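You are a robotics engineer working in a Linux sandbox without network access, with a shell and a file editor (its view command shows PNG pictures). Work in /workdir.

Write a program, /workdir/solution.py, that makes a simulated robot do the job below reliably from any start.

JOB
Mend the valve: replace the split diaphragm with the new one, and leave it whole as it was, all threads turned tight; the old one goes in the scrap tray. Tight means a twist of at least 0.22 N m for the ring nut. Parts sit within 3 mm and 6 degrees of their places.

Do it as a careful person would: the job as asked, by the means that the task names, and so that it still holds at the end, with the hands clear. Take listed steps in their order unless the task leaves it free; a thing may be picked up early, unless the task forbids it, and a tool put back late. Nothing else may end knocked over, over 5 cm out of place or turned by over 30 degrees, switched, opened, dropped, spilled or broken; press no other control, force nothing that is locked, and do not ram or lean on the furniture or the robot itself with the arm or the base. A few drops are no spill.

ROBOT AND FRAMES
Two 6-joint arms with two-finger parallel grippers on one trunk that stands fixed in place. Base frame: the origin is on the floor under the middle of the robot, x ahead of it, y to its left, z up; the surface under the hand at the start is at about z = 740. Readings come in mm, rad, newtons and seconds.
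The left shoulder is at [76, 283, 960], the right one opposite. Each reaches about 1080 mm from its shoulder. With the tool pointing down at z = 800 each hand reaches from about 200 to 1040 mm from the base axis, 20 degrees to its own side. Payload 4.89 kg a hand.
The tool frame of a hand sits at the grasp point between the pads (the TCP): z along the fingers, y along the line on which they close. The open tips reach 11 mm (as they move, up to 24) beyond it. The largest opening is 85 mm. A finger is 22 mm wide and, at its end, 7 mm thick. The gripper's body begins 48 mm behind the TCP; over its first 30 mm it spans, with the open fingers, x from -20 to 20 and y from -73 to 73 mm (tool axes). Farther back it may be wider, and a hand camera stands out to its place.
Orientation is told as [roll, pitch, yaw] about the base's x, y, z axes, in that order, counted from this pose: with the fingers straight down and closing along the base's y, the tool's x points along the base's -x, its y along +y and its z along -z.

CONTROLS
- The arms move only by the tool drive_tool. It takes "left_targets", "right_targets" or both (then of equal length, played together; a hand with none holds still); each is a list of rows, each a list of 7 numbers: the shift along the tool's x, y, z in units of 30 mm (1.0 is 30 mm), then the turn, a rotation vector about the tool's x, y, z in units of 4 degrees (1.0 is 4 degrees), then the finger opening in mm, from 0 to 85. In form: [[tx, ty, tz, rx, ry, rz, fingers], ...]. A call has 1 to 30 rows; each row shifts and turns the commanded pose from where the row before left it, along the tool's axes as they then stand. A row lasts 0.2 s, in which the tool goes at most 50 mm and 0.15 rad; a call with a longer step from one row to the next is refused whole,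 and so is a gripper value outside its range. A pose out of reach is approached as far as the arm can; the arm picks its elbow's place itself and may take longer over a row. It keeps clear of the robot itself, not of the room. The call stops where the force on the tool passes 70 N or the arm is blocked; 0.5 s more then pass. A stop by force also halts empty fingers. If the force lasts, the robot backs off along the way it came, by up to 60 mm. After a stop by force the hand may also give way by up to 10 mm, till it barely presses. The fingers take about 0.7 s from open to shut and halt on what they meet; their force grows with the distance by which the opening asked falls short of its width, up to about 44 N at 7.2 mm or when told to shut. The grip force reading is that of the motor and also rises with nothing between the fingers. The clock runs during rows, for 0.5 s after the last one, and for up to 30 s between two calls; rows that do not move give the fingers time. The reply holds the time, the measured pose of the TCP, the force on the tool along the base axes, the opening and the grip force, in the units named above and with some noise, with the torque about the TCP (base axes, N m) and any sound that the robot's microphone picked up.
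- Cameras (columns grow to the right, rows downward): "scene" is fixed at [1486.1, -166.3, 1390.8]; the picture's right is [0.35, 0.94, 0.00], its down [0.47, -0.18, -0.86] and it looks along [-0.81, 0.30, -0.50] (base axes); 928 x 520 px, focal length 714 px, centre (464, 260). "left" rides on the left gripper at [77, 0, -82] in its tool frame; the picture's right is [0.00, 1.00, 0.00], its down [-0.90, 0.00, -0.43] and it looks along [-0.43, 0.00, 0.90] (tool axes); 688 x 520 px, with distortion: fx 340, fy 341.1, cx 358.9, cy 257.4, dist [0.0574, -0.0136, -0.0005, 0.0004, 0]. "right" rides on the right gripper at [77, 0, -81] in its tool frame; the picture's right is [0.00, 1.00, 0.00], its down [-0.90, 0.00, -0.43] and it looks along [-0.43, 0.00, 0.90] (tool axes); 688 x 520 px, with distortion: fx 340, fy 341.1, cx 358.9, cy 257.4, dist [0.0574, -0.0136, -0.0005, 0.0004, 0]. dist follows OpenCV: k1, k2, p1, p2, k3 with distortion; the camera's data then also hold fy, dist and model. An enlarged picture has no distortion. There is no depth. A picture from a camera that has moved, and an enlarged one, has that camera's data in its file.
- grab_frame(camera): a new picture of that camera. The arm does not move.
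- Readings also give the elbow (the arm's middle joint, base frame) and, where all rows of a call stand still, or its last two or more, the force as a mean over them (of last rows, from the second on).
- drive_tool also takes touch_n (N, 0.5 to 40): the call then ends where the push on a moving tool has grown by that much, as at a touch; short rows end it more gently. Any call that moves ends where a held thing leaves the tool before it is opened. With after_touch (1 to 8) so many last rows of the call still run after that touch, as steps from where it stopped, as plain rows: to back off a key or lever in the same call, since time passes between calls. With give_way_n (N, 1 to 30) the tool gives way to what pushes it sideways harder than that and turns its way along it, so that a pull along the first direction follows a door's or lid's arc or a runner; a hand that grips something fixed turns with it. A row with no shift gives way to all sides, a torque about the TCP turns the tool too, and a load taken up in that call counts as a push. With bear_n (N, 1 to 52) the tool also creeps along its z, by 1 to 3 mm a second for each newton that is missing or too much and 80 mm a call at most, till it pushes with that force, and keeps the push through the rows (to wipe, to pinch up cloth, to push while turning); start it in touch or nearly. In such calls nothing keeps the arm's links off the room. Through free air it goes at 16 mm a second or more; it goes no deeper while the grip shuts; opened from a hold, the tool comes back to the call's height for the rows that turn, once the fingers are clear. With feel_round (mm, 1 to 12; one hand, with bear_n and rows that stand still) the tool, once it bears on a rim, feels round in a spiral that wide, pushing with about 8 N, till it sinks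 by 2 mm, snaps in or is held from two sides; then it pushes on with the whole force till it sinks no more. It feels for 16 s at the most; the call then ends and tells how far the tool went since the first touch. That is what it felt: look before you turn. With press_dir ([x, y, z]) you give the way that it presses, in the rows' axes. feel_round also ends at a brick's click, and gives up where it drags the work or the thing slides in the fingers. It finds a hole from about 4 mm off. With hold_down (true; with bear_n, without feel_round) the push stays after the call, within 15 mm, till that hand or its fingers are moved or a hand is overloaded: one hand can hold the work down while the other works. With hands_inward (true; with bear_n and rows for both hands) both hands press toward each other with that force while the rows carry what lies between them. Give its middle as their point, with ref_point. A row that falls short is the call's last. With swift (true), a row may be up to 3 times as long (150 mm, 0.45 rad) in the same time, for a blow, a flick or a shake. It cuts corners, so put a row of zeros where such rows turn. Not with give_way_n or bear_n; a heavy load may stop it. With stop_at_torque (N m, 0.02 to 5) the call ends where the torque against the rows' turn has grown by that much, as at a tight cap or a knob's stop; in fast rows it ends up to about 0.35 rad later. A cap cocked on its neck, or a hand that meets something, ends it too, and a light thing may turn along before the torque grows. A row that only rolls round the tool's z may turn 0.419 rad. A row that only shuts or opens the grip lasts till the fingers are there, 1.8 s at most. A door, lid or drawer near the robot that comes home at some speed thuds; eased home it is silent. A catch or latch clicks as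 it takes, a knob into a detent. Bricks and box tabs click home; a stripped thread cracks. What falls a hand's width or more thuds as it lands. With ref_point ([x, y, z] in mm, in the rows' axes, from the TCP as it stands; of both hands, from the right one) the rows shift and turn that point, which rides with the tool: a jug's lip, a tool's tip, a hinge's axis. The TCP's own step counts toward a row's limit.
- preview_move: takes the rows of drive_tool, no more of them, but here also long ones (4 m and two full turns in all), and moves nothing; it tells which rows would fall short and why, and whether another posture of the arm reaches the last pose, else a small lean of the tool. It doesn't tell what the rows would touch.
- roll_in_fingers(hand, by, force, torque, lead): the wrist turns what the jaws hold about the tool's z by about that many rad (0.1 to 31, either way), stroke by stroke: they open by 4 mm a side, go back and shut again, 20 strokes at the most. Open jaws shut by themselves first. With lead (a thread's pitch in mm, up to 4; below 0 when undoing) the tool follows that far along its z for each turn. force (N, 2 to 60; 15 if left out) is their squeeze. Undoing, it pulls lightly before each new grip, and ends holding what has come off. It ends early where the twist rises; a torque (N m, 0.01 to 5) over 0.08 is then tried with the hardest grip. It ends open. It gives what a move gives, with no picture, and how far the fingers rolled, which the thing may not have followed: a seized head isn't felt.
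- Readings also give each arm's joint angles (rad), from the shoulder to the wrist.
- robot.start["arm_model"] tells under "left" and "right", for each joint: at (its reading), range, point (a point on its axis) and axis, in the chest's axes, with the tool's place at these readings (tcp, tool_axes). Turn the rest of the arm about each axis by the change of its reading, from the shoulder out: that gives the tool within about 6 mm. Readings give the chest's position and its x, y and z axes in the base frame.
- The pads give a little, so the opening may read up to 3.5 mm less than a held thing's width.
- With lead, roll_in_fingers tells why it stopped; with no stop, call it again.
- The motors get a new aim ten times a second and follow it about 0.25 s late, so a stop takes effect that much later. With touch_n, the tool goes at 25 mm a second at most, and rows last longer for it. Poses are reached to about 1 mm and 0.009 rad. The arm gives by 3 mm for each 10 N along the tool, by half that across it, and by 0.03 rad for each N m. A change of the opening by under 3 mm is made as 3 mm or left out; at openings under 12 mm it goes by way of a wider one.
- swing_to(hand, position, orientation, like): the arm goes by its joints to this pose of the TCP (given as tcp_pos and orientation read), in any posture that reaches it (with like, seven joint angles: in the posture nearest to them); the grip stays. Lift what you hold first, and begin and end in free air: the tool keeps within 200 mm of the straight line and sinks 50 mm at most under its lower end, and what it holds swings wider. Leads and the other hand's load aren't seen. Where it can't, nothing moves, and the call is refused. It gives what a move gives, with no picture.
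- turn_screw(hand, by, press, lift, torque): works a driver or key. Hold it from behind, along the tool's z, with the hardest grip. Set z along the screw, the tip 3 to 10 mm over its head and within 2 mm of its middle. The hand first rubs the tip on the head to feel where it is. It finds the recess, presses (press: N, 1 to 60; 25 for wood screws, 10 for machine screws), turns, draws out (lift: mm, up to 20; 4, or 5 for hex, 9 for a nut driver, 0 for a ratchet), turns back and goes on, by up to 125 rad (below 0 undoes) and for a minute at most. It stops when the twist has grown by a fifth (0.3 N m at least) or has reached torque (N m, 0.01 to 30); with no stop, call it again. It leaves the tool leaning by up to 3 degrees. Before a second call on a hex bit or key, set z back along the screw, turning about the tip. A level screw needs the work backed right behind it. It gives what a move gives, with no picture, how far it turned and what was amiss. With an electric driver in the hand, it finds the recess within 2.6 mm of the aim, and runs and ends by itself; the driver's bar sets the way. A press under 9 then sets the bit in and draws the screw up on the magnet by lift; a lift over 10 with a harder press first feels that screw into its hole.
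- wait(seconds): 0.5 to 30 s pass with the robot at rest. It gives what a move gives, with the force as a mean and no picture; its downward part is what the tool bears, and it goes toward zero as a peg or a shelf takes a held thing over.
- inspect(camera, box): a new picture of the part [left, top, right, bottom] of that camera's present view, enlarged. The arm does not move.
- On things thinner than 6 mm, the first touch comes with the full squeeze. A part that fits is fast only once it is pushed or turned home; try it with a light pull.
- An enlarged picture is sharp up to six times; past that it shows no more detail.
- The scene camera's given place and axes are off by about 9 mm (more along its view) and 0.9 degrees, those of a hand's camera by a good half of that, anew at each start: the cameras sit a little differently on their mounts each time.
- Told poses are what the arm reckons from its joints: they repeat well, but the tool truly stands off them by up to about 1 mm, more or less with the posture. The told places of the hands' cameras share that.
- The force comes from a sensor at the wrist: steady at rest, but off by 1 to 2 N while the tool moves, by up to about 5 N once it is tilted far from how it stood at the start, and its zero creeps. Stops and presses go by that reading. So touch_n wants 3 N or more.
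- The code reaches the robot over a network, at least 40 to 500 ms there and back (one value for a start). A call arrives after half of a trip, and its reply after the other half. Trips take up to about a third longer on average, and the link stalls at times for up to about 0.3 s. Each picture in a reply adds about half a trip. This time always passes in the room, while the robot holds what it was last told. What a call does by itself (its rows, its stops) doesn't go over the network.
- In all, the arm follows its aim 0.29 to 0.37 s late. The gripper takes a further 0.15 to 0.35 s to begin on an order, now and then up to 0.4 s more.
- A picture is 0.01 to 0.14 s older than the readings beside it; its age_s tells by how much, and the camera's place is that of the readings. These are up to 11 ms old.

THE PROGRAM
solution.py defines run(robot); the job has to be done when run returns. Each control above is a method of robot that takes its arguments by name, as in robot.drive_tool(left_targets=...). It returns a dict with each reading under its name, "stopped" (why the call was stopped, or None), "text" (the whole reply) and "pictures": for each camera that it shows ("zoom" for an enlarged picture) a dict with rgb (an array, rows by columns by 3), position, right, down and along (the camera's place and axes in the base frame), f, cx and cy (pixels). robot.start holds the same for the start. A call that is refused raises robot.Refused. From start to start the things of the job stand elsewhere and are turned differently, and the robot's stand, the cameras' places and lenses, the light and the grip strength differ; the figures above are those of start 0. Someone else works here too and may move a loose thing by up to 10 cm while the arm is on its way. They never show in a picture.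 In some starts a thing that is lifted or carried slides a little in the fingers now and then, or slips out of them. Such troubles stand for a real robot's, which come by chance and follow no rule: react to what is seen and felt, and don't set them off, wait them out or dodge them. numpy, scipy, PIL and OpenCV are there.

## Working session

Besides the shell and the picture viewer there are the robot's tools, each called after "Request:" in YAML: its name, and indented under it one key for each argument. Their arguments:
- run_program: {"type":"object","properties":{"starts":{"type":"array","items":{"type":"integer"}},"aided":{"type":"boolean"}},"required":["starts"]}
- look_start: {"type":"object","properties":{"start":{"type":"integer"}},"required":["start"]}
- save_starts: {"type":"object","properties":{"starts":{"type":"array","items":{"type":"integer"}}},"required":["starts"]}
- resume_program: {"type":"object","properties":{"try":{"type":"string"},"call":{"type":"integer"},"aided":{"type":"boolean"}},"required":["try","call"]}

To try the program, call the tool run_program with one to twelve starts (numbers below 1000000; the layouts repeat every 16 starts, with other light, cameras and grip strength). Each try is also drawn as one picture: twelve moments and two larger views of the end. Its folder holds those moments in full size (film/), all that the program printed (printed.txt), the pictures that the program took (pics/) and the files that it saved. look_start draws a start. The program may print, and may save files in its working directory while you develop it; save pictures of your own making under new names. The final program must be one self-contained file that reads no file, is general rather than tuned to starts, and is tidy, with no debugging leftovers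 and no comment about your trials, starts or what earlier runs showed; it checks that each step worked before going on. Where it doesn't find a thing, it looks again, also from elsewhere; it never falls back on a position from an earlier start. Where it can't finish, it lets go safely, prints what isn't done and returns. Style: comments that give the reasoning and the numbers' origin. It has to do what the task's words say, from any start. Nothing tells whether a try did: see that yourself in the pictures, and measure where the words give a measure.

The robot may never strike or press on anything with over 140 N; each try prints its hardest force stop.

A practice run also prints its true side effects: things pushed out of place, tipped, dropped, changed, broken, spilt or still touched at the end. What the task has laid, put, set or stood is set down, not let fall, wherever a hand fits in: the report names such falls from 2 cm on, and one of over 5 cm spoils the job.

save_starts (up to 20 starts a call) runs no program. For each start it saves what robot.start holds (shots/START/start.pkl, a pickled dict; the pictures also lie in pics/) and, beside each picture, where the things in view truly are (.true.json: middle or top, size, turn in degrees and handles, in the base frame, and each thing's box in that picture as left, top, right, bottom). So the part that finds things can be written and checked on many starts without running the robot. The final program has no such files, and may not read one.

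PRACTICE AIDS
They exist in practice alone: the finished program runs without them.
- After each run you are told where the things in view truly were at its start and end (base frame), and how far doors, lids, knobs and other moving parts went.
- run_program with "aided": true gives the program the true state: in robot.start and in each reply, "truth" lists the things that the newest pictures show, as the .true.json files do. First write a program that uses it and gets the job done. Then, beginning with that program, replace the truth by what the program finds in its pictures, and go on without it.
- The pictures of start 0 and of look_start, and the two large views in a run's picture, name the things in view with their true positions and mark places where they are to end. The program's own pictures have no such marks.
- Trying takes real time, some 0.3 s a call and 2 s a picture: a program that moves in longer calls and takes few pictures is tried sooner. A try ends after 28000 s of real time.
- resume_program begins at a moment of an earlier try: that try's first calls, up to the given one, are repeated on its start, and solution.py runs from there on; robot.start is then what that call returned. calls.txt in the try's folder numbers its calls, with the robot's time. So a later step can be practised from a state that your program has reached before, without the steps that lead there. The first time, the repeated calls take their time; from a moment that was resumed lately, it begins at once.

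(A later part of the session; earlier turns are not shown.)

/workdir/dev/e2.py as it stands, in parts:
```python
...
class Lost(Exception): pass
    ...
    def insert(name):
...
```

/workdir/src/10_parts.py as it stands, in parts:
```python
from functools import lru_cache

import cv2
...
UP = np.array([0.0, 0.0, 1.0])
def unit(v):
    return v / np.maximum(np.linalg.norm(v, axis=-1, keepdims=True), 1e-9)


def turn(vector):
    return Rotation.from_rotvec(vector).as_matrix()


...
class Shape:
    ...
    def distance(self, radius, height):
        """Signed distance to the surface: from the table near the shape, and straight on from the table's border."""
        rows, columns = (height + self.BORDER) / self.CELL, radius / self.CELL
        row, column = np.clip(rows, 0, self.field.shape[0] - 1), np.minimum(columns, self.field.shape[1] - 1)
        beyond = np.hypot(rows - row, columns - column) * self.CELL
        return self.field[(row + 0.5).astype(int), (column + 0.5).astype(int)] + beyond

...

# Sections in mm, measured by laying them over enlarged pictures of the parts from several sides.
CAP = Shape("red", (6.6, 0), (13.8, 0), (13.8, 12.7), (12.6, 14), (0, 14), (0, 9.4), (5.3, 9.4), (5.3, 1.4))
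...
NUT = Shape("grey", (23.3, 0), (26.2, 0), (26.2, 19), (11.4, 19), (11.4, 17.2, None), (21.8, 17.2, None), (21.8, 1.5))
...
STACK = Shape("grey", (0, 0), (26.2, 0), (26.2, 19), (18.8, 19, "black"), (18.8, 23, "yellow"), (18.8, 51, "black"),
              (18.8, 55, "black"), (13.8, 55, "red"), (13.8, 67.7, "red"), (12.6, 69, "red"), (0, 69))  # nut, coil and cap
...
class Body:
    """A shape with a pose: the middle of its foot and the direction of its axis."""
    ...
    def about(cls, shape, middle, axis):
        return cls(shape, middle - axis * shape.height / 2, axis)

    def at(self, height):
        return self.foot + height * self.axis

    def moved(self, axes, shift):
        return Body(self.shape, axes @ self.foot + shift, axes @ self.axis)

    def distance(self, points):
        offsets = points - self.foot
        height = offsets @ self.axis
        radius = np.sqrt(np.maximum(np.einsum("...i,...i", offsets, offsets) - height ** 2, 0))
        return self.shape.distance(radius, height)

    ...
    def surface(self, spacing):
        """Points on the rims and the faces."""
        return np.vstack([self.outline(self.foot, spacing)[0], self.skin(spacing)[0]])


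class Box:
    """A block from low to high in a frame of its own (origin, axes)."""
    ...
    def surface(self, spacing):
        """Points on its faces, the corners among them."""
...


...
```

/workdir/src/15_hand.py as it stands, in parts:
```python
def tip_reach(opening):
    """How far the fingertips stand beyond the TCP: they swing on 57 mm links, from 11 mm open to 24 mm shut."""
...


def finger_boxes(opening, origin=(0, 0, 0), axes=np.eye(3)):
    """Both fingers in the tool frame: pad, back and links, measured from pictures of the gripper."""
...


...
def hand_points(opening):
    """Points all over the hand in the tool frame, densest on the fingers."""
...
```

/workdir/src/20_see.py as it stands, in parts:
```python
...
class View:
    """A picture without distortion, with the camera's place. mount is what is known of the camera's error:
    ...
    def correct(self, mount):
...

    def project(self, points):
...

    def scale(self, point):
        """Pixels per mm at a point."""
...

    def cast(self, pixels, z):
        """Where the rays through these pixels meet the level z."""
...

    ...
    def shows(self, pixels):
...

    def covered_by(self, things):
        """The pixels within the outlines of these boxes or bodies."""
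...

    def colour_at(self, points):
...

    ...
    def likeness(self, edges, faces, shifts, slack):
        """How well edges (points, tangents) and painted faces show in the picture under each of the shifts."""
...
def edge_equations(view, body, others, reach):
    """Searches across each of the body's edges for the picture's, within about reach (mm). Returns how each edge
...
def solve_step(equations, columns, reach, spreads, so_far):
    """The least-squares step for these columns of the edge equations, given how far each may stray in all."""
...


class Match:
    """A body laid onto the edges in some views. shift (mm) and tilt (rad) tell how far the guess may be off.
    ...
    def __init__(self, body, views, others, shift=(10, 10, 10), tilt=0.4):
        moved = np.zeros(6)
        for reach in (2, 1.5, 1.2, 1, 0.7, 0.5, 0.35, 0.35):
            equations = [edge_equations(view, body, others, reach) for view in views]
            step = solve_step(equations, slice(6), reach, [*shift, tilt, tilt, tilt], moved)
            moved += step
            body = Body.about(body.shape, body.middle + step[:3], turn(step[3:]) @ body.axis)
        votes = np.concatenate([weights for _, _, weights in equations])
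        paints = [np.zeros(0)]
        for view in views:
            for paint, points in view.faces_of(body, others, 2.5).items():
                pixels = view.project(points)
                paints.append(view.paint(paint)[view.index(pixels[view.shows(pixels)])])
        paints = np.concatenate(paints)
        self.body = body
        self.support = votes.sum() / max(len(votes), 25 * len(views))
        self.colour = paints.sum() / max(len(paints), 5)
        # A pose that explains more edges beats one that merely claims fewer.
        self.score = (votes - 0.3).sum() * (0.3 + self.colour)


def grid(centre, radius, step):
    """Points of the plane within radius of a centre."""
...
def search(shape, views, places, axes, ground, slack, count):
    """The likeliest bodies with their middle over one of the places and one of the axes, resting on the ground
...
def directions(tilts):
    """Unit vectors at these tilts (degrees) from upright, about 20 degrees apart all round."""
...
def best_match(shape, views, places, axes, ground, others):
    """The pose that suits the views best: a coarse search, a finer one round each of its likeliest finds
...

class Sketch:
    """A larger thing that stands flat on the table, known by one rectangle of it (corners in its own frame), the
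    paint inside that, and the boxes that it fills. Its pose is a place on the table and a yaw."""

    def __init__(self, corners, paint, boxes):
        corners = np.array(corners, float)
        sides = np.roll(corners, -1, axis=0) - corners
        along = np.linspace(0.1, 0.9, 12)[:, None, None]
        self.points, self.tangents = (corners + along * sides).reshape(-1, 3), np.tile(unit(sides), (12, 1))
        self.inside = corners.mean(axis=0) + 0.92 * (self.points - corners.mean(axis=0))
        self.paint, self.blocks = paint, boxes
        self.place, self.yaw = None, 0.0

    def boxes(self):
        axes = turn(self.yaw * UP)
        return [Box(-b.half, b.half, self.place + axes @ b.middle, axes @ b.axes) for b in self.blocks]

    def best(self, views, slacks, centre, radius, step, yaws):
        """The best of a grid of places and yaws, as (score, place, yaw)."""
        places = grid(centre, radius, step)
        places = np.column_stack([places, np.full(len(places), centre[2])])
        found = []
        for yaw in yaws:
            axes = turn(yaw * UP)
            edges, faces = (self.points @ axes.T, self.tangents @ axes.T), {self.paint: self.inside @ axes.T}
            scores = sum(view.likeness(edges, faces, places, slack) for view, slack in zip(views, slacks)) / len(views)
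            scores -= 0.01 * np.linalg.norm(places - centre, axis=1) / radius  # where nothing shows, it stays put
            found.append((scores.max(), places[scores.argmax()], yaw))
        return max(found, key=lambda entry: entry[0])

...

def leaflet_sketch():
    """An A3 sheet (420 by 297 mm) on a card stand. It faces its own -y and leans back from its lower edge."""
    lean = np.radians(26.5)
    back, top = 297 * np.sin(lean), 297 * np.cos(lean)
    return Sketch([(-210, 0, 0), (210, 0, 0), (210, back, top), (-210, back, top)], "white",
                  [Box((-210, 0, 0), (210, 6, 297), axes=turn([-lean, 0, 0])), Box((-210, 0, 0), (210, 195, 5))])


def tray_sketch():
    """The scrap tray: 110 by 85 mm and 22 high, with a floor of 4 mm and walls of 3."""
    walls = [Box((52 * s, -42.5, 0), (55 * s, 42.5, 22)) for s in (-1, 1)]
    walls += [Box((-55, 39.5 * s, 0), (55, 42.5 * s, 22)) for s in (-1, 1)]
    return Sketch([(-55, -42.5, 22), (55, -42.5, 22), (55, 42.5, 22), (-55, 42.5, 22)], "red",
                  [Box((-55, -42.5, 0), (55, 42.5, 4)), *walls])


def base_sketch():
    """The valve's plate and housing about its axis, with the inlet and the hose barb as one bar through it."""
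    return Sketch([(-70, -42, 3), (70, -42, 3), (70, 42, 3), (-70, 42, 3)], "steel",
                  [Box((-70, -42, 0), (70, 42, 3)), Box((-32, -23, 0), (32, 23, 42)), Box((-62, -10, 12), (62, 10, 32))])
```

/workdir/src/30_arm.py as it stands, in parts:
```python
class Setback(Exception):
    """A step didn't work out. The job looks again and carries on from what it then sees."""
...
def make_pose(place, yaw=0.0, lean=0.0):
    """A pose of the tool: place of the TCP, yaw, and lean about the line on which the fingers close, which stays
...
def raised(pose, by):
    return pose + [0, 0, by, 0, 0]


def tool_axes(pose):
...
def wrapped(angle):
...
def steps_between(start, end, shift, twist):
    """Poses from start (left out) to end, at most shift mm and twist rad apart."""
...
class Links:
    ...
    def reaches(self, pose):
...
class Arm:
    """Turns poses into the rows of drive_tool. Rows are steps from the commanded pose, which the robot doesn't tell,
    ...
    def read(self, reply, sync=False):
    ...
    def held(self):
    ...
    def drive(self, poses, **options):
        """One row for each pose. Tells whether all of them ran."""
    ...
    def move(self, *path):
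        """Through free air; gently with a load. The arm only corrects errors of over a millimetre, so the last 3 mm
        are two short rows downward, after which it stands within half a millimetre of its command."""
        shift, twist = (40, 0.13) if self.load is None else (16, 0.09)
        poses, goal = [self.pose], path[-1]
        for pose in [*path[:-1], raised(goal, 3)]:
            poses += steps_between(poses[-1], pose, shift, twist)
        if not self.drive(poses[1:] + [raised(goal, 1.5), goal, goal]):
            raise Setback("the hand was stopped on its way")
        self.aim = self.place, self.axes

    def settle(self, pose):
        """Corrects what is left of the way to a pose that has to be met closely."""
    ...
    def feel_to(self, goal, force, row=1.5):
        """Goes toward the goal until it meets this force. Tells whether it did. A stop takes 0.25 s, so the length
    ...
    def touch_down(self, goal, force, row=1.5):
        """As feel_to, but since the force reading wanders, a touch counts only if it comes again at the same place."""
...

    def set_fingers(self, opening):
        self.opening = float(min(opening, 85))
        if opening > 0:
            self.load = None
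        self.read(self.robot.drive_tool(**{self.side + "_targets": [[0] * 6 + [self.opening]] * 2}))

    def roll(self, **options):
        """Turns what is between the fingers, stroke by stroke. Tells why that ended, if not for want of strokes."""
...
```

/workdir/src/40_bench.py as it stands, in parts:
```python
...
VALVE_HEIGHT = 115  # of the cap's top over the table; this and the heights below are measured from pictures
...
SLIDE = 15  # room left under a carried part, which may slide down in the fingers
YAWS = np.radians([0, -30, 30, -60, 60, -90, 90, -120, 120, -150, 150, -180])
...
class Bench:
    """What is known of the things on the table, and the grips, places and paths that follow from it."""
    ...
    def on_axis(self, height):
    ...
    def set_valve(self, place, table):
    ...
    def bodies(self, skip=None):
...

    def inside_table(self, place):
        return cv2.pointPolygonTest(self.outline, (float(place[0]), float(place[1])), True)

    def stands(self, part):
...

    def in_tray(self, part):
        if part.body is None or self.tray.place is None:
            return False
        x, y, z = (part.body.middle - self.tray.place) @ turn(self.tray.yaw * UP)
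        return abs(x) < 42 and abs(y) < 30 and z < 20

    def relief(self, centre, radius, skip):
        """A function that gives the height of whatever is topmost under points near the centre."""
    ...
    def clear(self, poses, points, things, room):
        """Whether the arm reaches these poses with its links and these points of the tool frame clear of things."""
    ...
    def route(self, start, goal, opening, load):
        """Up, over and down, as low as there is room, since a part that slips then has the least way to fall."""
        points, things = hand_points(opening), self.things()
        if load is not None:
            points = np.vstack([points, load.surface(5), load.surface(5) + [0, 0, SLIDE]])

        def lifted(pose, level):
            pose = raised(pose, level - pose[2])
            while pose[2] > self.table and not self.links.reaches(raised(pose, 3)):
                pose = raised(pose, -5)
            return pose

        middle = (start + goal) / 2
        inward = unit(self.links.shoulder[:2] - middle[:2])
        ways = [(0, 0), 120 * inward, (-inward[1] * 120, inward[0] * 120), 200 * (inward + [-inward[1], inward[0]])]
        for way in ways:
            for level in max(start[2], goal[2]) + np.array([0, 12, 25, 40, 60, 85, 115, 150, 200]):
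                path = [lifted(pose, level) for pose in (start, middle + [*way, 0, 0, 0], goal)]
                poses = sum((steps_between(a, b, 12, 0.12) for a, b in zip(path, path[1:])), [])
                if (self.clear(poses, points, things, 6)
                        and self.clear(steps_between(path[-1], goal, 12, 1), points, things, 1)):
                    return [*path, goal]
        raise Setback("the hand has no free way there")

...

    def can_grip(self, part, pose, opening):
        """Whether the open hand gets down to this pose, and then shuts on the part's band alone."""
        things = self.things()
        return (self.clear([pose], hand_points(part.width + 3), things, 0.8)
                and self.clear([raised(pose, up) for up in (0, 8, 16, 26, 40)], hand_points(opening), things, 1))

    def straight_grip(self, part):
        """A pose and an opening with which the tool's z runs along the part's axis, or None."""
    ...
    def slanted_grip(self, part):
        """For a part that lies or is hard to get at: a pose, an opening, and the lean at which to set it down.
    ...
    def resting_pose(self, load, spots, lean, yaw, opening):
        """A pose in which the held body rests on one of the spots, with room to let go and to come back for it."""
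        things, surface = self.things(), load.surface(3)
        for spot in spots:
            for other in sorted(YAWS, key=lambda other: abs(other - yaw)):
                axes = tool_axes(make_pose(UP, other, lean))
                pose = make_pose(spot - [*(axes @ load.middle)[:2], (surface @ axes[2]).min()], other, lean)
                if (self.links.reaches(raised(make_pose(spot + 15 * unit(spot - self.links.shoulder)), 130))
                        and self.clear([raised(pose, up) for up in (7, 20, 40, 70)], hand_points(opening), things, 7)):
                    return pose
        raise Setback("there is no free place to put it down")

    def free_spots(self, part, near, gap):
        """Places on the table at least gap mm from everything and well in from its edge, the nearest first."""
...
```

```bash
cd /workdir; python - <<'E'
s=open('/workdir/src/20_see.py').read()
a=s.index('class Sketch:'); b=s.index('    def boxes(self):')
s=s[:a]+'''class Sketch:
    """A larger thing that stands flat on the table, known by one rectangle of it (corners in its own frame), the
    paint inside that, the boxes that it fills, and the yaws (degrees) that it may have."""

    def __init__(self, corners, paint, boxes, yaws):
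        corners = np.array(corners, float)
        sides = np.roll(corners, -1, axis=0) - corners
        along = np.linspace(0.1, 0.9, 12)[:, None, None]
        self.points, self.tangents = (corners + along * sides).reshape(-1, 3), np.tile(unit(sides), (12, 1))
        self.faces = {paint: self.points + 3 * np.roll(self.tangents, -1, axis=0)}
        self.blocks, self.yaws = boxes, np.radians(yaws)
        self.place, self.yaw = None, 0.0

'''+s[b:]
a=s.index('    def best(self, views'); b=s.index('def leaflet_sketch')
s=s[:a]+'''    def best(self, view, centre, radius, yaws, slack):
        """The best of a grid of places and yaws, as (score, place, yaw)."""
        places = grid(centre, radius, slack)
        places = np.column_stack([places, np.full(len(places), centre[2])])
        found = []
        for yaw in yaws:
            axes = turn(yaw * UP)
            faces = {paint: points @ axes.T for paint, points in self.faces.items()}
            scores = view.likeness((self.points @ axes.T, self.tangents @ axes.T), faces, places, 1.5 * slack)
            scores -= 0.01 * np.linalg.norm(places - centre, axis=1) / radius  # where nothing shows, it stays put
            found.append((scores.max(), places[scores.argmax()], yaw))
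        return max(found, key=lambda entry: entry[0])

    def near(self, view, place, yaw, slack):
        """The best pose within six times slack (mm) of this one."""
        spread = 3 * slack / np.linalg.norm(self.points[:, :2], axis=1).max()
        return self.best(view, place, 6 * slack, yaw + spread * np.array([0, -1, 1, -2, 2, -3, 3]) / 3, slack)

    def watch(self, view, leads, radius, slack):
        """Looks for it round the leads, and takes the new pose if that shows clearly, and better than the old.
        A full view scores about 1.3: up to 1 for its edges and 0.6 for its paint."""
        old = 0 if self.place is None else self.near(view, self.place, self.yaw, slack)[0]
        for lead in leads:
            score, place, yaw = self.near(view, *self.best(view, lead, radius, self.yaws, 3 * slack)[1:], slack)
            if score > max(0.9, old + 0.12):
                old, self.place, self.yaw = score, place, yaw

    def sharpen(self, view):
        """Corrects its pose from a closer view, which may show only a part of it."""
        if self.place is not None:
            score, place, yaw = self.near(view, self.place, self.yaw, 2.5)
            if score > 0.6:
                _, self.place, self.yaw = self.near(view, place, yaw, 1)


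'''+s[b:]
s=s.replace('''    return Sketch([(-210, 0, 0), (210, 0, 0), (210, back, top), (-210, back, top)], "white",
                  [Box((-210, 0, 0), (210, 6, 297), axes=turn([-lean, 0, 0])), Box((-210, 0, 0), (210, 195, 5))])
''','''    boxes = [Box((-210, 0, 0), (210, 6, 297), axes=turn([-lean, 0, 0])), Box((-210, 0, 0), (210, 195, 5))]
    sketch = Sketch([(-210, 0, 0), (210, 0, 0), (210, back, top), (-210, back, top)], "white", boxes, range(-66, 67, 3))
    # The table in front of it tells the lower edge from the frame that is printed beside it.
    sketch.faces["table"] = np.linspace((-200, -4, 0), (200, -4, 0), 24)
    return sketch
''')
s=s.replace("[Box((-55, -42.5, 0), (55, 42.5, 4)), *walls])","[Box((-55, -42.5, 0), (55, 42.5, 4)), *walls], range(-90, 90, 8))")
s=s.replace("Box((-62, -10, 12), (62, 10, 32))])","Box((-62, -10, 12), (62, 10, 32))],\n                  range(-90, 90, 2))")
s=s.replace('''        self.score = (votes - 0.3).sum() * (0.3 + self.colour)
''','''        self.score = (votes - 0.3).sum() * (0.3 + self.colour)
        # True poses have a support of 0.55 to 0.9, chance ones of under 0.4.
        self.good = self.support > 0.47 and self.colour > 0.2
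''')
s+='''

def best_along(body, way, shifts, views, others, play):
    """The best match among these shifts of a body along one way, for a body that has play (mm) across it."""
    return max((Match(Body(body.shape, body.foot + shift * way, body.axis), views, others, (play, play, 3), 0.03 * play)
                for shift in shifts), key=lambda match: match.score)
'''
open('/workdir/src/20_see.py','w').write(s)

s=open('/workdir/src/30_arm.py').read()
s=s.replace('''            poses += steps_between(poses[-1], pose, shift, twist)
        if not self.drive(poses[1:] + [raised(goal, 1.5), goal, goal]):''','''            leg = steps_between(poses[-1], pose, shift, twist)
            poses += leg + leg[-1:] * 2  # the arm lags by two rows, and would cut the corner
        if not self.drive(poses[1:] + [raised(goal, 1.5), goal]):''')
s=s.replace('''    def set_fingers(self''','''    def feel_round(self):
        """Circles a held part on the rim that it has met, till it sinks in."""
        rows = {self.side + "_targets": [[0] * 6 + [self.opening]] * 5}
        self.read(self.robot.drive_tool(**rows, bear_n=12, feel_round=3), sync=True)

    def set_fingers(self''')
open('/workdir/src/30_arm.py','w').write(s)

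s=open('/workdir/src/40_bench.py').read()
a=s.index('        middle = (start + goal) / 2'); b=s.index('    def can_grip')
s=s[:a]+'''        # If the straight way is barred, go round by a point nearer to the robot or farther to its right.
        detours = [[]] + [[(start + goal) / 2 + [x, y, 0, 0, 0]] for x, y in ((-120, 0), (0, -120), (-150, -200))]
        for detour in detours:
            for level in max(start[2], goal[2]) + np.arange(0, 220, 8):
                path = [lifted(pose, level) for pose in (start, *detour, goal)]
                poses = sum((steps_between(a, b, 12, 0.12) for a, b in zip(path, path[1:])), [])
                if (self.clear(poses, points, things, 8)
                        and self.clear(steps_between(path[-1], goal, 12, 1), points, things, 1)):
                    return [*path, goal]
        raise Setback("the hand has no free way there")

    def viewpoints(self, target, heights, count, skip):
        """Up to count poses from which the camera sees the target past everything else, from well apart."""
        things = self.things()
        hiding = [thing for thing, _ in self.things(skip) if isinstance(thing, Box) or thing.distance(target) > 12]

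        def sees(pose):
            sight = np.linspace(target, pose[:3] + tool_axes(pose) @ CAMERA, 40)[4:]
            return (self.links.reaches(raised(pose, 10)) and self.clear([pose], hand_points(85), things, 12)
                    and all(thing.distance(sight).min() > 3 for thing in hiding))

        options = []
        for yaw in YAWS:
            poses = (make_pose(target + [-back * np.cos(yaw), -back * np.sin(yaw), height], yaw)
                     for back in (0, 40, 80, 120) for height in heights)
            options += islice(filter(sees, poses), 1)
        chosen = []

        def merit(pose):
            apart = min([np.pi / 2] + [abs(wrapped(pose[3] - other[3])) for other in chosen])
            return apart - 0.1 * abs(pose[3]) - 0.003 * np.linalg.norm(pose[:3] - target)

        for _ in range(min(count, len(options))):
            chosen.append(max(options, key=merit))
        return chosen

'''+s[b:]
s=s.replace('''    def inside_table(self''','''    def near(self, point, skip):
        """The things that may hide something at this point."""
        return [thing for thing, _ in self.things(skip) if thing.distance(point) < 60 and thing not in self.clutter]

    def inside_table(self''')
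s=s.replace('''    def in_tray(self, part):''','''    def seated(self, part, body, loose=0.0):
        """Whether the body is at the part's place, or up to loose mm over it; with about half the task's tolerance."""
        x, y, z = body.foot - self.on_axis(part.seat)
        return np.hypot(x, y) < 2 and -1.8 < z < 1.5 + loose and body.tilt < 0.07

    def in_tray(self, part):''')
open('/workdir/src/40_bench.py','w').write(s)
s=open('/workdir/src/10_parts.py').read()
s=s.replace("from functools import lru_cache\n","from collections import Counter\nfrom functools import lru_cache\nfrom itertools import islice\n")
open('/workdir/src/10_parts.py','w').write(s)
E
cat > src/50_job.py <<'E'


class Eyes:
    """Takes the pictures, and keeps each camera's error and how it renders the table."""

    def __init__(self, robot, arm):
        self.robot, self.arm = robot, arm
        self.mounts = {"scene": np.zeros(6), arm.side: np.zeros(6)}
        self.table_colours = {}
        self.first = View(robot.start["pictures"][arm.side], np.zeros(6)), arm.place, arm.axes

    def view(self, camera, picture):
        view = View(picture, self.mounts[camera], self.table_colours.get(camera))
        hand = finger_boxes(self.arm.width, self.arm.place, self.arm.axes)
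        hand += [Box(box.middle - box.half, box.middle + box.half, self.arm.place, self.arm.axes)
                 for box in HAND_BOXES[:None if camera == "scene" else 1]]
        view.usable &= 1 - view.covered_by(hand)
        return view

    def wide(self, camera):
        return self.view(camera, self.robot.grab_frame(camera=camera)["pictures"][camera])

    def close(self, point, radius):
        """An enlarged picture from the hand, of what lies within radius of the point."""
        view, place, axes = self.first
        view.correct(self.mounts[self.arm.side])
        point = place + axes @ ((point - self.arm.place) @ self.arm.axes)  # the camera rides with the tool
        half = max(radius * view.scale(point), 45)  # six times is as sharp as it gets
        size = np.array(view.usable.shape[::-1])
        middle = np.clip(view.project(point), 20, size - 20)
        box = [int(v) for v in (*np.maximum(middle - half, 0), *np.minimum(middle + half, size))]
        return self.view(self.arm.side, self.robot.inspect(camera=self.arm.side, box=box)["pictures"]["zoom"])

    def learn_table(self, camera, view, centre):
        """Most of what lies within a hand's length or two of the centre is bare table."""
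        points = grid(centre, 200, 10)
        view.table_colour = self.table_colours[camera] = view.colour_at(np.insert(points, 2, centre[2], axis=1))

    def calibrate(self, views, foot):
        """The fixed stack, seen from all round, gives both its place and the hand camera's error: the one stays
        while the other turns with the wrist. Returns the place of its foot."""
        def level(points):
            return np.full(points.shape[:-1], foot[2])

        for view in views:
            view.correct(np.zeros(6))
        seen = [search(STACK, [view], grid(foot, 22, 1), [UP], level, 2, 1)[0].foot[:2] for view in views]
        rates = np.vstack([np.hstack([np.eye(2), -view.axes[:2, :2]]) for view in views])
        start = np.linalg.lstsq(rates, np.concatenate(seen), rcond=None)[0]
        foot, mount = np.array([*start[:2], foot[2]]), np.array([*start[2:], 0, 0, 0, 0])
        spreads = [20, 20, 5, 5, 5, 0.01, 0.01, 0.01]  # the task gives about 5 mm and half a degree for the camera
        for reach in (3, 3, 2, 2, 1.5, 1.5, 1, 1, 0.7, 0.5, 0.3, 0.3, 0.3):
            for view in views:
                view.correct(mount)
            equations = [edge_equations(view, Body(STACK, foot), (), reach) for view in views]
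            step = solve_step(equations, [0, 1, *range(6, 12)], reach, spreads, np.r_[0, 0, mount])
            foot, mount = foot + [*step[:2], 0], mount + step[2:]
        if min(votes.mean() for _, _, votes in equations) < 0.4:
            raise Setback("the pictures of the valve don't agree")
        self.mounts[self.arm.side] = mount
        return foot


THREAD_PITCH = 2.0  # the nut rises 6 mm in the three turns that free it
THREAD_RISE = 6.3  # where it sits before its thread takes
TIGHT = 0.35  # N m: over the 0.22 asked by more than the wrist's reading wanders


class Job:
    """Each step looks first, acts, and looks again; what comes next always follows from what was last seen."""

    def __init__(self, robot):
        self.robot, self.arm = robot, Arm(robot, "left")  # the valve stands beyond the right arm's reach
        self.eyes, self.bench = Eyes(robot, self.arm), Bench(self.arm.links)
        self.ready = self.checked = self.shaken = False
        self.nut_tight = True
        self.holding = None

    # Moving and looking

    def go(self, goal):
        self.arm.move(*self.bench.route(self.arm.pose, goal, round(self.arm.opening or self.arm.width), self.arm.load))

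    def views_of(self, point, radius, count, skip=None):
        """Enlarged pictures of a place from up to count sides."""
        poses = self.bench.viewpoints(point, np.array([25, 45, 75, 110]) + radius, count, skip)
        if poses and self.arm.opening < 85:
            self.arm.set_fingers(85)
        views = []
        for pose in sorted(poses, key=lambda pose: abs(pose[3] - self.arm.pose[3])):
            self.go(pose)
            views.append(self.eyes.close(point, radius))
        return views

    def overview(self, point):
        """The hand camera's whole picture from high over a place, or None if the hand can't get there."""
        for pose in self.bench.viewpoints(np.array([*point[:2], self.bench.table + 120]), (130, 100, 70), 1, None):
            if self.arm.opening < 85:
                self.arm.set_fingers(85)
            self.go(pose)
            return self.eyes.wide(self.arm.side)
        return None

    def survey(self, view=None):
        """Someone may have moved the leaflet or the tray, by up to 100 mm."""
        bench, view = self.bench, view or self.eyes.wide("scene")
        before = bench.leaflet.place
        if before is None:
            bench.leaflet.watch(view, [bench.base.place + [0, 150, 0]], 330, 3)
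        else:
            bench.leaflet.watch(view, [before], 150, 3)
        red = view.patches("red", bench.table + 12, 8000)[:3]
        bench.tray.watch(view, [np.array([*place[:2], bench.table]) for place in red], 45, 2)
        if before is not None and bench.leaflet.place is not before:
            print("The leaflet has been moved.")

    # Getting ready

    def spot_valve(self, view):
        """The foot of the stack in a wide picture, or None. Its drawings on the leaflet have the wrong size."""
        foot = self.bench.table + self.bench.nut.seat
        guesses = [search(STACK, [view], grid(place, 30, 2.5), [UP], lambda p: np.full(p.shape[:-1], foot), 2.5, 1)[0]
                   for place in view.patches("yellow", foot + 37, 700)[:6]]
        matches = [Match(guess, [view], (), (5, 5, 1), 0.01) for guess in guesses]
        best = max((match for match in matches if match.good), key=lambda match: match.score, default=None)
        return best and np.array([*best.body.foot[:2], foot])

    def first_sight(self):
        """A wide picture that shows the valve, with the foot of its stack: from the scene camera, or else from the
        hand as it passes high over the table."""
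        front = np.array([700, 80, self.bench.table])  # the middle of what the left hand reaches
        for camera, place in (("scene", None), ("scene", (480, 60)), ("left", (680, 60)), ("left", (640, 260))):
            if place:
                self.arm.move(make_pose((*place, self.bench.table + 330)))
            view = self.eyes.wide(camera)
            self.eyes.learn_table(camera, view, front)
            foot = self.spot_valve(view)
            if foot is not None:
                return view, foot
        raise Setback("the valve is nowhere to be seen")

    def trace_table(self, view):
        """The table's outline, as far as the picture shows it."""
        mask = cv2.morphologyEx(np.uint8(view.paint("table") > 0.4), cv2.MORPH_OPEN, np.ones((7, 7)))
        patch = max(cv2.findContours(mask, cv2.RETR_EXTERNAL, cv2.CHAIN_APPROX_SIMPLE)[0], key=cv2.contourArea)
        self.bench.outline = cv2.convexHull(np.float32(view.cast(patch[:, 0], self.bench.table)[:, :2]))

    def get_ready(self):
        bench, arm, eyes = self.bench, self.arm, self.eyes
        view, foot = self.first_sight()
        bench.set_valve(foot, bench.table)
        self.survey(view)
        above = self.overview(foot - [40, 0, 0])
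        eyes.learn_table(arm.side, above, bench.base.place - [0, 100, 0])
        foot = self.spot_valve(above)
        if foot is None:
            raise Setback("the hand's camera doesn't show the valve")
        bench.set_valve(foot, bench.table)

        # Three quarter turns fix the camera sideways; a higher and an oblique view fix its depth and its tilt.
        views, cap_top = [], bench.on_axis(VALVE_HEIGHT)
        for offset, yaw in (((-45, -20, 95), 0), ((0, 0, 45), -90), ((0, 0, 45), 150), ((0, 0, 45), 75), ((0, 0, 40), 0)):
            self.go(make_pose(cap_top + offset, np.radians(yaw)))
            views.append(eyes.close(bench.on_axis(85), 52))
        foot = eyes.calibrate(views, foot)

        # The shut fingertips feel the cap's top, which gives every height; the pictures alone can't.
        arm.set_fingers(0)
        arm.move(make_pose((*foot[:2], cap_top[2] + tip_reach(0) + 12)))
        touched = arm.touch_down(raised(arm.pose, -26), 3, row=1)
        table = arm.place[2] - tip_reach(0) - VALVE_HEIGHT
        arm.move(raised(arm.pose, 25))
        if not touched:
            raise Setback("the fingers didn't find the valve's cap")
        foot = eyes.calibrate(views, np.array([*foot[:2], table + bench.nut.seat]))
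        bench.set_valve(foot, table)

        # The scene camera is turned till it shows the valve where it is now known to be.
        scene = eyes.wide("scene")
        eyes.learn_table("scene", scene, bench.base.place - [150, 100, 0])
        seen = self.spot_valve(scene)
        if seen is not None:
            eyes.mounts["scene"][3:] += np.cross(*(unit((place - scene.eye) @ scene.axes) for place in (seen, foot)))
            scene.correct(eyes.mounts["scene"])
        self.trace_table(view if seen is None else scene)
        bench.leaflet.place = bench.tray.place = None
        self.survey(scene)
        above.correct(eyes.mounts[arm.side])
        bench.base.yaw = bench.base.best(above, bench.base.place, 1, bench.base.yaws, 2)[2]
        bench.leaflet.sharpen(above)
        bench.tray.sharpen(above)
        scene = eyes.view("scene", self.robot.start["pictures"]["scene"])
        scene.known = scene.covered_by(bench.leaflet.boxes() if bench.leaflet.place is not None else [])
        blue = [place for place in scene.patches("blue", table + 10, bench.new.area) if bench.inside_table(place) > 0]
        bench.new.lead = blue[0] if blue else bench.base.place
        self.ready = True

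    # Finding parts

    def note(self, part, body):
        """Keeps a seen pose, made exact where the part can only be standing straight."""
        if part is self.bench.coil and body.axis[2] < 0:  # its two ends are alike
            body = Body.about(body.shape, body.middle, -body.axis)
        if body.tilt < 0.06:
            body = Body.about(body.shape, body.middle, UP)
        part.body, part.lead = body, body.middle

    def lose(self, part):
        if part in self.bench.stack:
            self.bench.stack.remove(part)
        part.body = None

    def confirm(self, part, count=2):
        """Whether the part shows where it is thought to be. If not, it counts as lost."""
        bench, body = self.bench, part.body
        part.lead = body.middle
        views = self.views_of(body.middle, max(part.shape.radius, part.shape.height / 2) + 14, count, part)
        match = best_along(body, UP, (0, 3, -3, 7), views, bench.near(body.middle, part), 1.5) if views else None
        if not (match and match.good):
            self.lose(part)
        elif part not in bench.stack:
            self.note(part, match.body)
        elif not bench.seated(part, match.body, THREAD_RISE + 1 if part is bench.nut else 0):
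            self.lose(part)
        elif part is bench.nut:
            part.body = Body(NUT, [*bench.base.place[:2], match.body.foot[2]])
        return part.body is not None

    def leads(self, part):
        """Places that are worth a close look: patches of the part's paint and where it was last; then the valve
        and the tray, on which a patch doesn't stand out; then patches anywhere else on the table."""
        bench = self.bench
        sweep = [place for place in grid(part.lead, 600, 190) if bench.inside_table(place) > 30]
        for index, vantage in enumerate([part.lead, *sorted(sweep, key=lambda p: np.linalg.norm(p - part.lead[:2]))[1:]]):
            view = self.overview(vantage)
            if view:
                view.known = cv2.dilate(view.covered_by(thing for thing, _ in bench.things(part)), np.ones((9, 9)))
                for paint in {"black", "yellow"} if part is bench.coil else part.shape.paints[:1]:
                    patches = view.patches(paint, bench.table + 12, part.area)
                    yield from [place for place in patches if bench.inside_table(place) > 0][:3]
            if index == 0:
                yield part.lead
                yield bench.base.place
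                axes = turn(bench.base.yaw * UP)
                yield from (bench.base.place + axes @ [x, y, 0] for x in (-55, 0, 55) for y in (-42, 42))
                if bench.tray.place is not None:
                    yield from (bench.tray.place + turn(bench.tray.yaw * UP) @ [x, 0, 0] for x in (-25, 25))

    def examine(self, part, place):
        """The part's best match within 36 mm of a place, whichever way up it is and whatever it rests on."""
        bench, size = self.bench, max(part.shape.radius, part.shape.height / 2)
        ground = bench.relief(place, 50 + 1.5 * size, part)
        point = np.array([*place[:2], min(ground(place[:2]), bench.table + 85) + 12])
        views = self.views_of(point, 36 + size, 3, part)
        if not views:
            return None
        others = bench.near(point, part)
        for view in views:
            view.known = view.covered_by(others)
        tilts = (0, 20, 45, 70, part.lying, 135, 160, 180)
        matches = [best_match(part.shape, views, grid(place, 36, 2.5), directions(tilts), ground, others)]
        if np.linalg.norm(place[:2] - bench.base.place[:2]) < 36:
            seat = Body(part.shape, bench.on_axis(part.seat))
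            matches.append(best_along(seat, UP, (0, 3, 6, 9), views, others, 1.5))
        return max(matches, key=lambda match: match.score)

    def find(self, part):
        """Leaves the part's pose freshly measured, from two sides at least: one picture alone would confuse
        its height with its distance."""
        if part.body is not None and self.confirm(part):
            return
        tried = []
        for place in self.leads(part):
            if all(np.linalg.norm(place[:2] - other[:2]) > 15 for other in tried):
                tried.append(place)
                match = self.examine(part, place)
                if match and match.good:
                    return self.note(part, match.body)
        raise Setback(f"the {part.name} is nowhere to be seen")

    def gauge_load(self):
        """Measures how far the held part has slid in the fingers."""
        part, arm, body = self.holding, self.arm, self.arm.held()
        view = self.eyes.close(body.middle + 6 * arm.axes[:, 2], max(part.shape.radius, part.shape.height / 2) + 18)
        slides = np.arange(-3, part.shape.height - part.tips, 3)
        match = best_along(body, arm.axes[:, 2], slides, [view], self.bench.near(body.middle, part), 0.3)
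        if match.support > 0.4:
            arm.load = arm.load.moved(np.eye(3), UP * ((match.body.middle - body.middle) @ arm.axes[:, 2]))

    # Handling parts

    def take_hold(self, part, pose, opening):
        arm = self.arm
        over = raised(pose, np.clip(part.body.top + 8 - pose[2] + tip_reach(opening), 15, 50))
        self.go(raised(over, 8))
        arm.set_fingers(opening)
        arm.move(over)
        arm.settle(over)
        if arm.touch_down(pose, 5, row=2.5) and arm.place[2] > pose[2] + 2:
            arm.move(over)
            raise Setback(f"the fingers met something on their way down to the {part.name}")
        arm.set_fingers(0)
        if not part.width - 4 < arm.width < part.width + 2:  # the pads give by up to 3.5 mm
            arm.set_fingers(opening)
            arm.move(over)
            raise Setback(f"the fingers didn't shut on the {part.name}")

    def pick(self, part, pose, opening):
        """Takes the part and lifts it loose."""
        arm, bench = self.arm, self.bench
        self.take_hold(part, pose, opening)
        load = part.body.moved(arm.axes.T, -arm.place @ arm.axes)
        load = load.moved(np.eye(3), [0, -load.at(sum(part.band[:2]) / 2)[1], 0])  # the fingers centre it
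        if part is bench.nut and bench.seated(part, part.body, THREAD_RISE - 3):
            self.nut_tight = False
            if not any("still held" in arm.roll(by=-31, lead=-THREAD_PITCH) for _ in range(4)):
                raise Setback("the ring nut doesn't come off")
        self.lose(part)
        self.holding, arm.load = part, load
        if arm.feel_to(raised(arm.pose, 8), 30):  # the cap lets go at under 10 N, and the rest is loose
            raise Setback(f"the {part.name} is caught on something")

    def carry(self, goal):
        """Lifts first. If the fingers have closed in meanwhile, the part has slid to a narrower place and hangs low."""
        arm = self.arm
        arm.move(self.bench.route(arm.pose, goal, round(arm.width), arm.load)[0])
        if arm.width < self.holding.width - 4:
            self.gauge_load()
        self.go(goal)

    def let_go(self, opening):
        arm, part = self.arm, self.holding
        body, self.holding = arm.held(), None
        part.lead = body.middle
        arm.set_fingers(opening)
        arm.move(raised(arm.pose, np.clip(body.top + 15 - arm.place[2] + tip_reach(opening), 20, 60)))

    def still_free(self, spot):
        """Whether a last look shows the place as it was planned with: bare table, or the tray's middle."""
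        bench, part = self.bench, self.holding
        if part is bench.old:
            view = self.eyes.wide(self.arm.side)
            self.survey()
            bench.tray.sharpen(view)
            return np.linalg.norm(spot[:2] - bench.tray.place[:2]) < 8
        view = self.eyes.close(spot, part.shape.radius + 30)
        view.usable &= 1 - view.covered_by(self.arm.held().moved(np.eye(3), -down * UP) for down in (-3, 5, SLIDE))
        pixels = view.project(np.insert(grid(spot, part.shape.radius + 15, 2), 2, spot[2], axis=1))
        foreign = (view.paint("table")[view.index(pixels)] < 0.1) & view.shows(pixels)
        if foreign.sum() * 4 < 100:  # mm2; the plunger's top, the smallest thing here, has 150
            return True
        bench.clutter.append(Box((-20, -20, 0), (20, 20, 30), view.cast(pixels[foreign].mean(axis=0), spot[2])))
        return False

    def put_away(self, lean=0.0):
        """Sets the held part down: the old diaphragm in the tray, any other on the nearest free place."""
        arm, bench, part = self.arm, self.bench, self.holding
        upright = (tool_axes(make_pose(UP, 0, lean)) @ arm.load.axis)[2] > 0.998
        opening = (part.width if upright else 2 * part.shape.radius) + 14
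        for _ in range(4):
            if part is bench.old:
                spots = [bench.tray.place + 4 * UP]
            else:
                spots = bench.free_spots(part, np.array([*arm.place[:2], bench.table]), 34 if lean == 0 else 60)
            pose, spot = bench.resting_pose(arm.load, spots, lean, arm.pose[3], opening)
            self.carry(raised(pose, 65))
            if self.still_free(spot):
                break
        else:
            raise Setback(f"there is no free place for the {part.name}")
        arm.move(raised(pose, SLIDE + 8 + max(0.0, pose[2] + 65 - arm.held().foot[2] - (pose[2] - spot[2]))))
        arm.touch_down(raised(pose, -6), 3)
        middle = arm.held().middle
        self.let_go(opening)
        if upright:
            part.body = Body(part.shape, [*middle[:2], spot[2]])
            self.confirm(part, 1)

    # The steps

    def clear_away(self, part, again=False):
        """Brings a part from the valve, or from wherever it has got to, to where it can wait."""
        bench = self.bench
        if not again:
            self.find(part)
            if self.put_by(part):
                return
        self.survey()
        if part is bench.old and bench.tray.place is None:
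            self.look_for_tray()
        straight = None if again else bench.straight_grip(part)
        pose, opening, lean = (*straight, 0.0) if straight else bench.slanted_grip(part)
        self.pick(part, pose, opening)
        self.put_away(lean)

    def look_for_tray(self):
        for vantage in ((650, 50), (500, 150), (800, 0)):
            view = self.overview(vantage)
            if view:
                self.survey(view)
            if self.bench.tray.place is not None:
                return
        raise Setback("the scrap tray is nowhere to be seen")

    def fit(self, part):
        """Puts the next part onto the valve."""
        arm, bench = self.arm, self.bench
        self.find(part)
        self.survey()
        grip = bench.straight_grip(part)
        if grip is None:
            return self.clear_away(part, again=True)
        self.pick(part, *grip)
        seat = bench.on_axis(part.seat + (THREAD_RISE if part is bench.nut else 0))
        homes = (make_pose(seat - tool_axes(make_pose(UP, yaw)) @ arm.load.foot, yaw) for yaw in YAWS)
        home = next((pose for pose in homes if bench.clear([pose], hand_points(grip[1]), bench.things(), 0.5)), None)
        if home is None:
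            raise Setback("there is no room for the hand at the valve")
        top = max(body.top for body in bench.bodies() if np.linalg.norm(body.foot[:2] - seat[:2]) < 5)
        over = raised(home, top - seat[2] + SLIDE + 4)
        self.carry(over)
        arm.settle(over)
        if not self.push_home(home, seat):
            arm.move(over)
            raise Setback(f"the {part.name} doesn't go home")
        self.let_go(grip[1])
        part.body = Body(part.shape, seat)
        bench.stack.append(part)
        if not self.confirm(part):
            raise Setback(f"the {part.name} doesn't sit as it should")

    def push_home(self, home, seat):
        """Every fit has a chamfer of 1.5 mm, along which a firm push guides the part; the cap has to snap on.
        Where the hand stops short, a picture tells whether the part has slid in the fingers or is caught on a rim."""
        arm = self.arm
        for _ in range(3):
            arm.touch_down(raised(home, -12), 22 if self.holding is self.bench.cap else 10, row=2)
            if arm.held().foot[2] > seat[2] + 1:
                self.gauge_load()
            if arm.held().foot[2] < seat[2] + 1.3:
                return True
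            arm.feel_round()
            home = make_pose((*arm.place[:2], home[2]), home[3])
        return False

    def tighten(self, nut):
        """The twist also rises when the nut is cocked on its thread, so it has to end as low as it stood at first."""
        arm, bench = self.arm, self.bench
        self.survey()
        grip = bench.straight_grip(nut)
        if grip is None:
            raise Setback("there is no room to turn the ring nut")
        self.take_hold(nut, *grip)
        twisted = any("torque asked" in arm.roll(by=31, lead=THREAD_PITCH, torque=TIGHT) for _ in range(4))
        arm.set_fingers(grip[1])
        arm.move(raised(arm.pose, 25))
        nut.body = Body(NUT, bench.on_axis(nut.seat))
        self.nut_tight = self.confirm(nut) and twisted and bench.seated(nut, nut.body)
        if not self.nut_tight:
            if twisted:
                self.lose(nut)  # it comes off again and starts afresh
            raise Setback("the ring nut isn't tight yet")

    def check(self, part):
        """After a fall, or at the end: is what was last put in place still there?"""
        self.shaken = False
        if not self.confirm(part):
            self.shaken = True

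    def put_by(self, part):
        return self.bench.in_tray(part) if part is self.bench.old else self.bench.stands(part)

    def next_step(self):
        bench, stack = self.bench, self.bench.stack
        stripping = bench.old in stack
        due = bench.order[len(stack)] if not stripping and len(stack) < len(bench.order) else None
        if not self.ready:
            return self.get_ready,
        for part in reversed(bench.parts):
            if part not in stack and not self.put_by(part) and (part is not due or part.body is None):
                return (self.find if part.body is None else self.clear_away), part
        if self.shaken and stack:
            return self.check, stack[-1]
        if stripping:
            return self.clear_away, stack[-1]
        if bench.nut in stack and not self.nut_tight:
            return self.tighten, bench.nut
        if due:
            return self.fit, due
        if not self.checked:
            self.checked = True
            return self.check, bench.old
        return None

    def recover(self, setback):
        """Leaves the hand empty and off the work."""
        arm, part = self.arm, self.holding
        if isinstance(setback, Slipped):
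            self.holding, self.shaken = None, True
            part.lead = arm.place
            self.robot.wait(seconds=3)  # till it has come to rest
        elif part:
            try:
                self.put_away(arm.pose[4])
            except Slipped as slipped:
                return self.recover(slipped)
            except Setback:
                arm.touch_down(raised(arm.pose, -150), 3)
                self.let_go(part.width + 14)
        arm.drive(steps_between(arm.pose, raised(arm.pose, 30), 10, 1))

    def work(self):
        """Twelve moves and the nut make the job; the limits leave room for several mishaps."""
        setbacks = Counter()
        for _ in range(70):
            step = self.next_step()
            if step is None:
                return
            try:
                step[0](*step[1:])
            except Setback as setback:
                name = f"{self.holding.name}: " if isinstance(setback, Slipped) else ""
                print(f"Setback: {name}{setback}.")
                self.recover(setback)
                setbacks[name + str(setback)] += 1
                if max(setbacks.values()) > 3:
                    return

    def undone(self):
        bench = self.bench
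        if not self.ready:
            return ["the valve hasn't been touched"]
        left = [f"the {part.name} isn't on the valve" for part in bench.order if part not in bench.stack]
        left += [] if bench.in_tray(bench.old) else ["the split diaphragm isn't in the scrap tray"]
        return left + ([] if self.nut_tight else ["the ring nut isn't tight"])

    def withdraw(self):
        if self.ready:
            self.go(make_pose(self.bench.base.place + [-220, -80, 290]))


def run(robot):
    idle = Arm(robot, "right")  # it would be in the left arm's way, and in the scene camera's
    idle.move(make_pose((450, -450, max(idle.place[2], 1050))))
    job = Job(robot)
    try:
        job.work()
        job.withdraw()
    except (Setback, robot.Refused) as trouble:
        print(f"Stopped: {trouble}.")
    undone = job.undone()
    print("Not done: " + "; ".join(undone) + "." if undone else "The valve is mended.")
E
python - <<'E'
s=open('/workdir/src/40_bench.py').read()
s=s.replace('''                    return pose
        raise Setback("there is no free place''','''                    return pose, spot
        raise Setback("there is no free place''').replace('''"""A pose in which the held body rests on one of the spots, with room to let go and to come back for it."""''','''"""A pose in which the held body rests on one of the spots, with room to let go and to come back for it;
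        and that spot."""''')
open('/workdir/src/40_bench.py','w').write(s)
s=open('/workdir/src/50_job.py').read()
s=s.replace('''        arm.move(raised(pose, SLIDE + 8 + max(0.0, pose[2] + 65 - arm.held().foot[2] - (pose[2] - spot[2]))))
''','''        arm.move(raised(arm.pose, spot[2] + SLIDE + 8 - arm.held().surface(3)[:, 2].min()))
''')
open('/workdir/src/50_job.py','w').write(s)
E
cat > dev/hooks.py <<'E'


# ---------------- development hooks (never part of the final file) ----------------
import pickle as _pk, time as _tm, traceback as _tb
np.set_printoptions(precision=1, suppress=True, linewidth=200)
_LOG = open('log.txt', 'w'); _J = []; _T = {}; _N = [0]
_NAMES = {'coil': 'solenoid coil', 'cap': 'retaining cap'}
def _log(*a): print(*a, file=_LOG, flush=True)
def _truth(part): return _T.get(_NAMES.get(part.name, part.name))
def _desc(b): return 'None' if b is None else f'{b.middle} t{np.degrees(b.tilt):.0f}'
def _cmp(part):
    t = _truth(part)
    return '' if t is None else f" truth {t['centre']} t{t['tilt']}"
class _Spy:
    def __init__(s, robot): s._r = robot; s.start = robot.start; s.Refused = robot.Refused; s.clock = 0; s._take(robot.start)
    def _take(s, r):
        for t in r.get('truth') or []:
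            if 'centre' not in t: continue
            o = _T.get(t['name'])
            if o and t['name'] in ('leaflet', 'scrap tray') and np.linalg.norm(np.subtract(o['centre'], t['centre'])) > 1.5:
                _log(f"    !! {t['name']} moved {o['centre']} y{o['yaw']} -> {t['centre']} y{t['yaw']}")
            _T[t['name']] = t
        s.clock = r.get('clock', s.clock)
    def __getattr__(s, name):
        f = getattr(s._r, name)
        def call(**k):
            r = f(**k); _N[0] += 1; s._take(r)
            heard = [l for l in r['text'].split('\n') if 'heard' in l or 'rolled' in l]
            if (r.get('stopped') and 'touch' not in r['stopped'][:60]) or heard or (r.get('stopped') and _V):
                _log(f"    #{_N[0]} {name} t={s.clock:.0f} p={r.get('left_tcp_pos')} F={r.get('left_ft_force')} w={r.get('left_grip_width')} {(r.get('stopped') or '')[:70]} {heard}")
            return r
        return call
_V = False
def _wrap(cls, name, after, before=None):
    f = getattr(cls, name)
    def g(self, *a, **k):
        if before: before(self, *a)
        r = f(self, *a, **k)
        if after: after(self, r, *a)
        return r
    setattr(cls, name, g)
def _step(j, r):
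    _J[:] = [j]
    if r: _log(f"#{_N[0]} t={j.robot.clock:.0f} cpu={_tm.process_time():.0f} {r[0].__name__} {r[1].name if r[1:] else ''}")
_wrap(Job, 'next_step', _step)
_wrap(Job, 'get_ready', lambda j, r: _log('   valve', j.bench.base.place, 'yaw', np.degrees(j.bench.base.yaw), _cmp(j.bench.cap), 'mount', j.eyes.mounts['left'][:3], np.degrees(j.eyes.mounts['left'][3:]), '\n   leaflet', j.bench.leaflet.place, np.degrees(j.bench.leaflet.yaw), [(t['centre'], t['yaw']) for t in [_T.get('leaflet')] if t], 'tray', j.bench.tray.place, np.degrees(j.bench.tray.yaw), [(t['centre'], t['yaw']) for t in [_T.get('scrap tray')] if t]))
_ba = best_along
def best_along(body, way, shifts, views, others, play):
    m = _ba(body, way, shifts, views, others, play)
    _log(f"   along n={len(views)} d={m.body.middle - body.middle} t{np.degrees(m.body.tilt):.1f} sup={m.support:.2f} col={m.colour:.2f}")
    if not m.good: _pk.dump((body, way, shifts, [_bare(v) for v in views], others, play), open(f'along{_N[0]}.pkl', 'wb')) if False else None
    return m
_wrap(Job, 'confirm', lambda j, r, p, *a: None if r else _log(f'   #{_N[0]} NOT confirmed', p.name, _cmp(p)))
_wrap(Job, 'examine', lambda j, m, p, place: _log(f'   #{_N[0]} examine {place}', m and f'{_desc(m.body)} sup={m.support:.2f} col={m.colour:.2f} sc={m.score:.0f}', _cmp(p)))
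_wrap(Job, 'take_hold', lambda j, r, p, pose, o: _log(f'   hold {_desc(p.body)}{_cmp(p)} yaw={np.degrees(pose[3]):.0f} lean={np.degrees(pose[4]):.0f} off={j.arm.place - pose[:3]} w={j.arm.width}'))
_wrap(Job, 'let_go', None, lambda j, o: _log(f'   let go {_desc(j.arm.held())}{_cmp(j.holding)} lean={np.degrees(j.arm.pose[4]):.0f}'))
_wrap(Job, 'still_free', lambda j, r, s: None if r else _log(f'   #{_N[0]} spot {s} not free'))
_wrap(Job, 'recover', None, lambda j, s: _log(f'   #{_N[0]} SETBACK {s} at {j.arm.place} {(j.arm.stopped or "")[:80]} astray={j.arm.astray}'))
_run = run
def run(robot):
    try: _run(_Spy(robot))
    except Exception: print(_tb.format_exc()[-1500:])
    _log('end', _N[0], 'calls, cpu', _tm.process_time())
E
cat > dev/build.sh <<'E'
#!/bin/bash
# build.sh [extra dev files]: solution.py = src/*.py + extras
cd /workdir; cat src/*.py "$@" > solution.py; python -c "import ast;ast.parse(open('solution.py').read())"; python -m pyflakes solution.py 2>/dev/null | head; wc -l solution.py
E
chmod +x dev/build.sh; dev/build.sh dev/hooks.py
```

```text
1587 solution.py
```

Request:
run_program:
  starts: [11]
  aided: true

```text
start 11: the program ran to its end; ended at 2481 s after 910 calls; force stops 0; side effects: none; picture: runs/014_start11/film.png
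truly, at the start (base frame, mm): new diaphragm middle [800.0, -6.0, 754.0], turned -92.0 degrees; solenoid coil middle [900.0, 130.0, 823.0], turned 0.0 degrees; ring nut middle [900.0, 130.0, 795.0], turned 0.0 degrees; retaining cap middle [900.0, 130.0, 848.0], turned 0.0 degrees; scrap tray top [608.0, 153.0, 744.0], turned -27.0 degrees; scrap tray middle [608.0, 153.0, 751.0], turned -27.0 degrees; leaflet middle [794.0, 409.0, 873.0], turned 4.0 degrees
truly, at the end (base frame, mm): guide tube middle [900.0, 130.0, 821.0], turned 0.0 degrees; solenoid coil middle [900.0, 130.0, 823.0], turned 0.0 degrees; ring nut middle [900.0, 130.0, 795.0], turned 140.0 degrees; retaining cap middle [912.0, 218.0, 754.0], turned -111.0 degrees; split diaphragm middle [615.0, 152.0, 757.0], turned 0.0 degrees; scrap tray top [609.0, 153.0, 744.0], turned -27.0 degrees; scrap tray middle [609.0, 153.0, 751.0], turned -27.0 degrees; leaflet middle [794.0, 409.0, 873.0], turned 4.0 degrees
Setback: plunger: it slipped out of the fingers.
Setback: the hand was stopped on its way.
Setback: the hand was stopped on its way.
Setback: the hand was stopped on its way.
Setback: cap: it slipped out of the fingers.
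Setback: there is no room to take hold of the cap.
Setback: there is no room to take hold of the cap.
Setback: there is no room to take hold of the cap.
Setback: there is no room to take hold of the cap.
Not done: the cap isn't on the valve.
```

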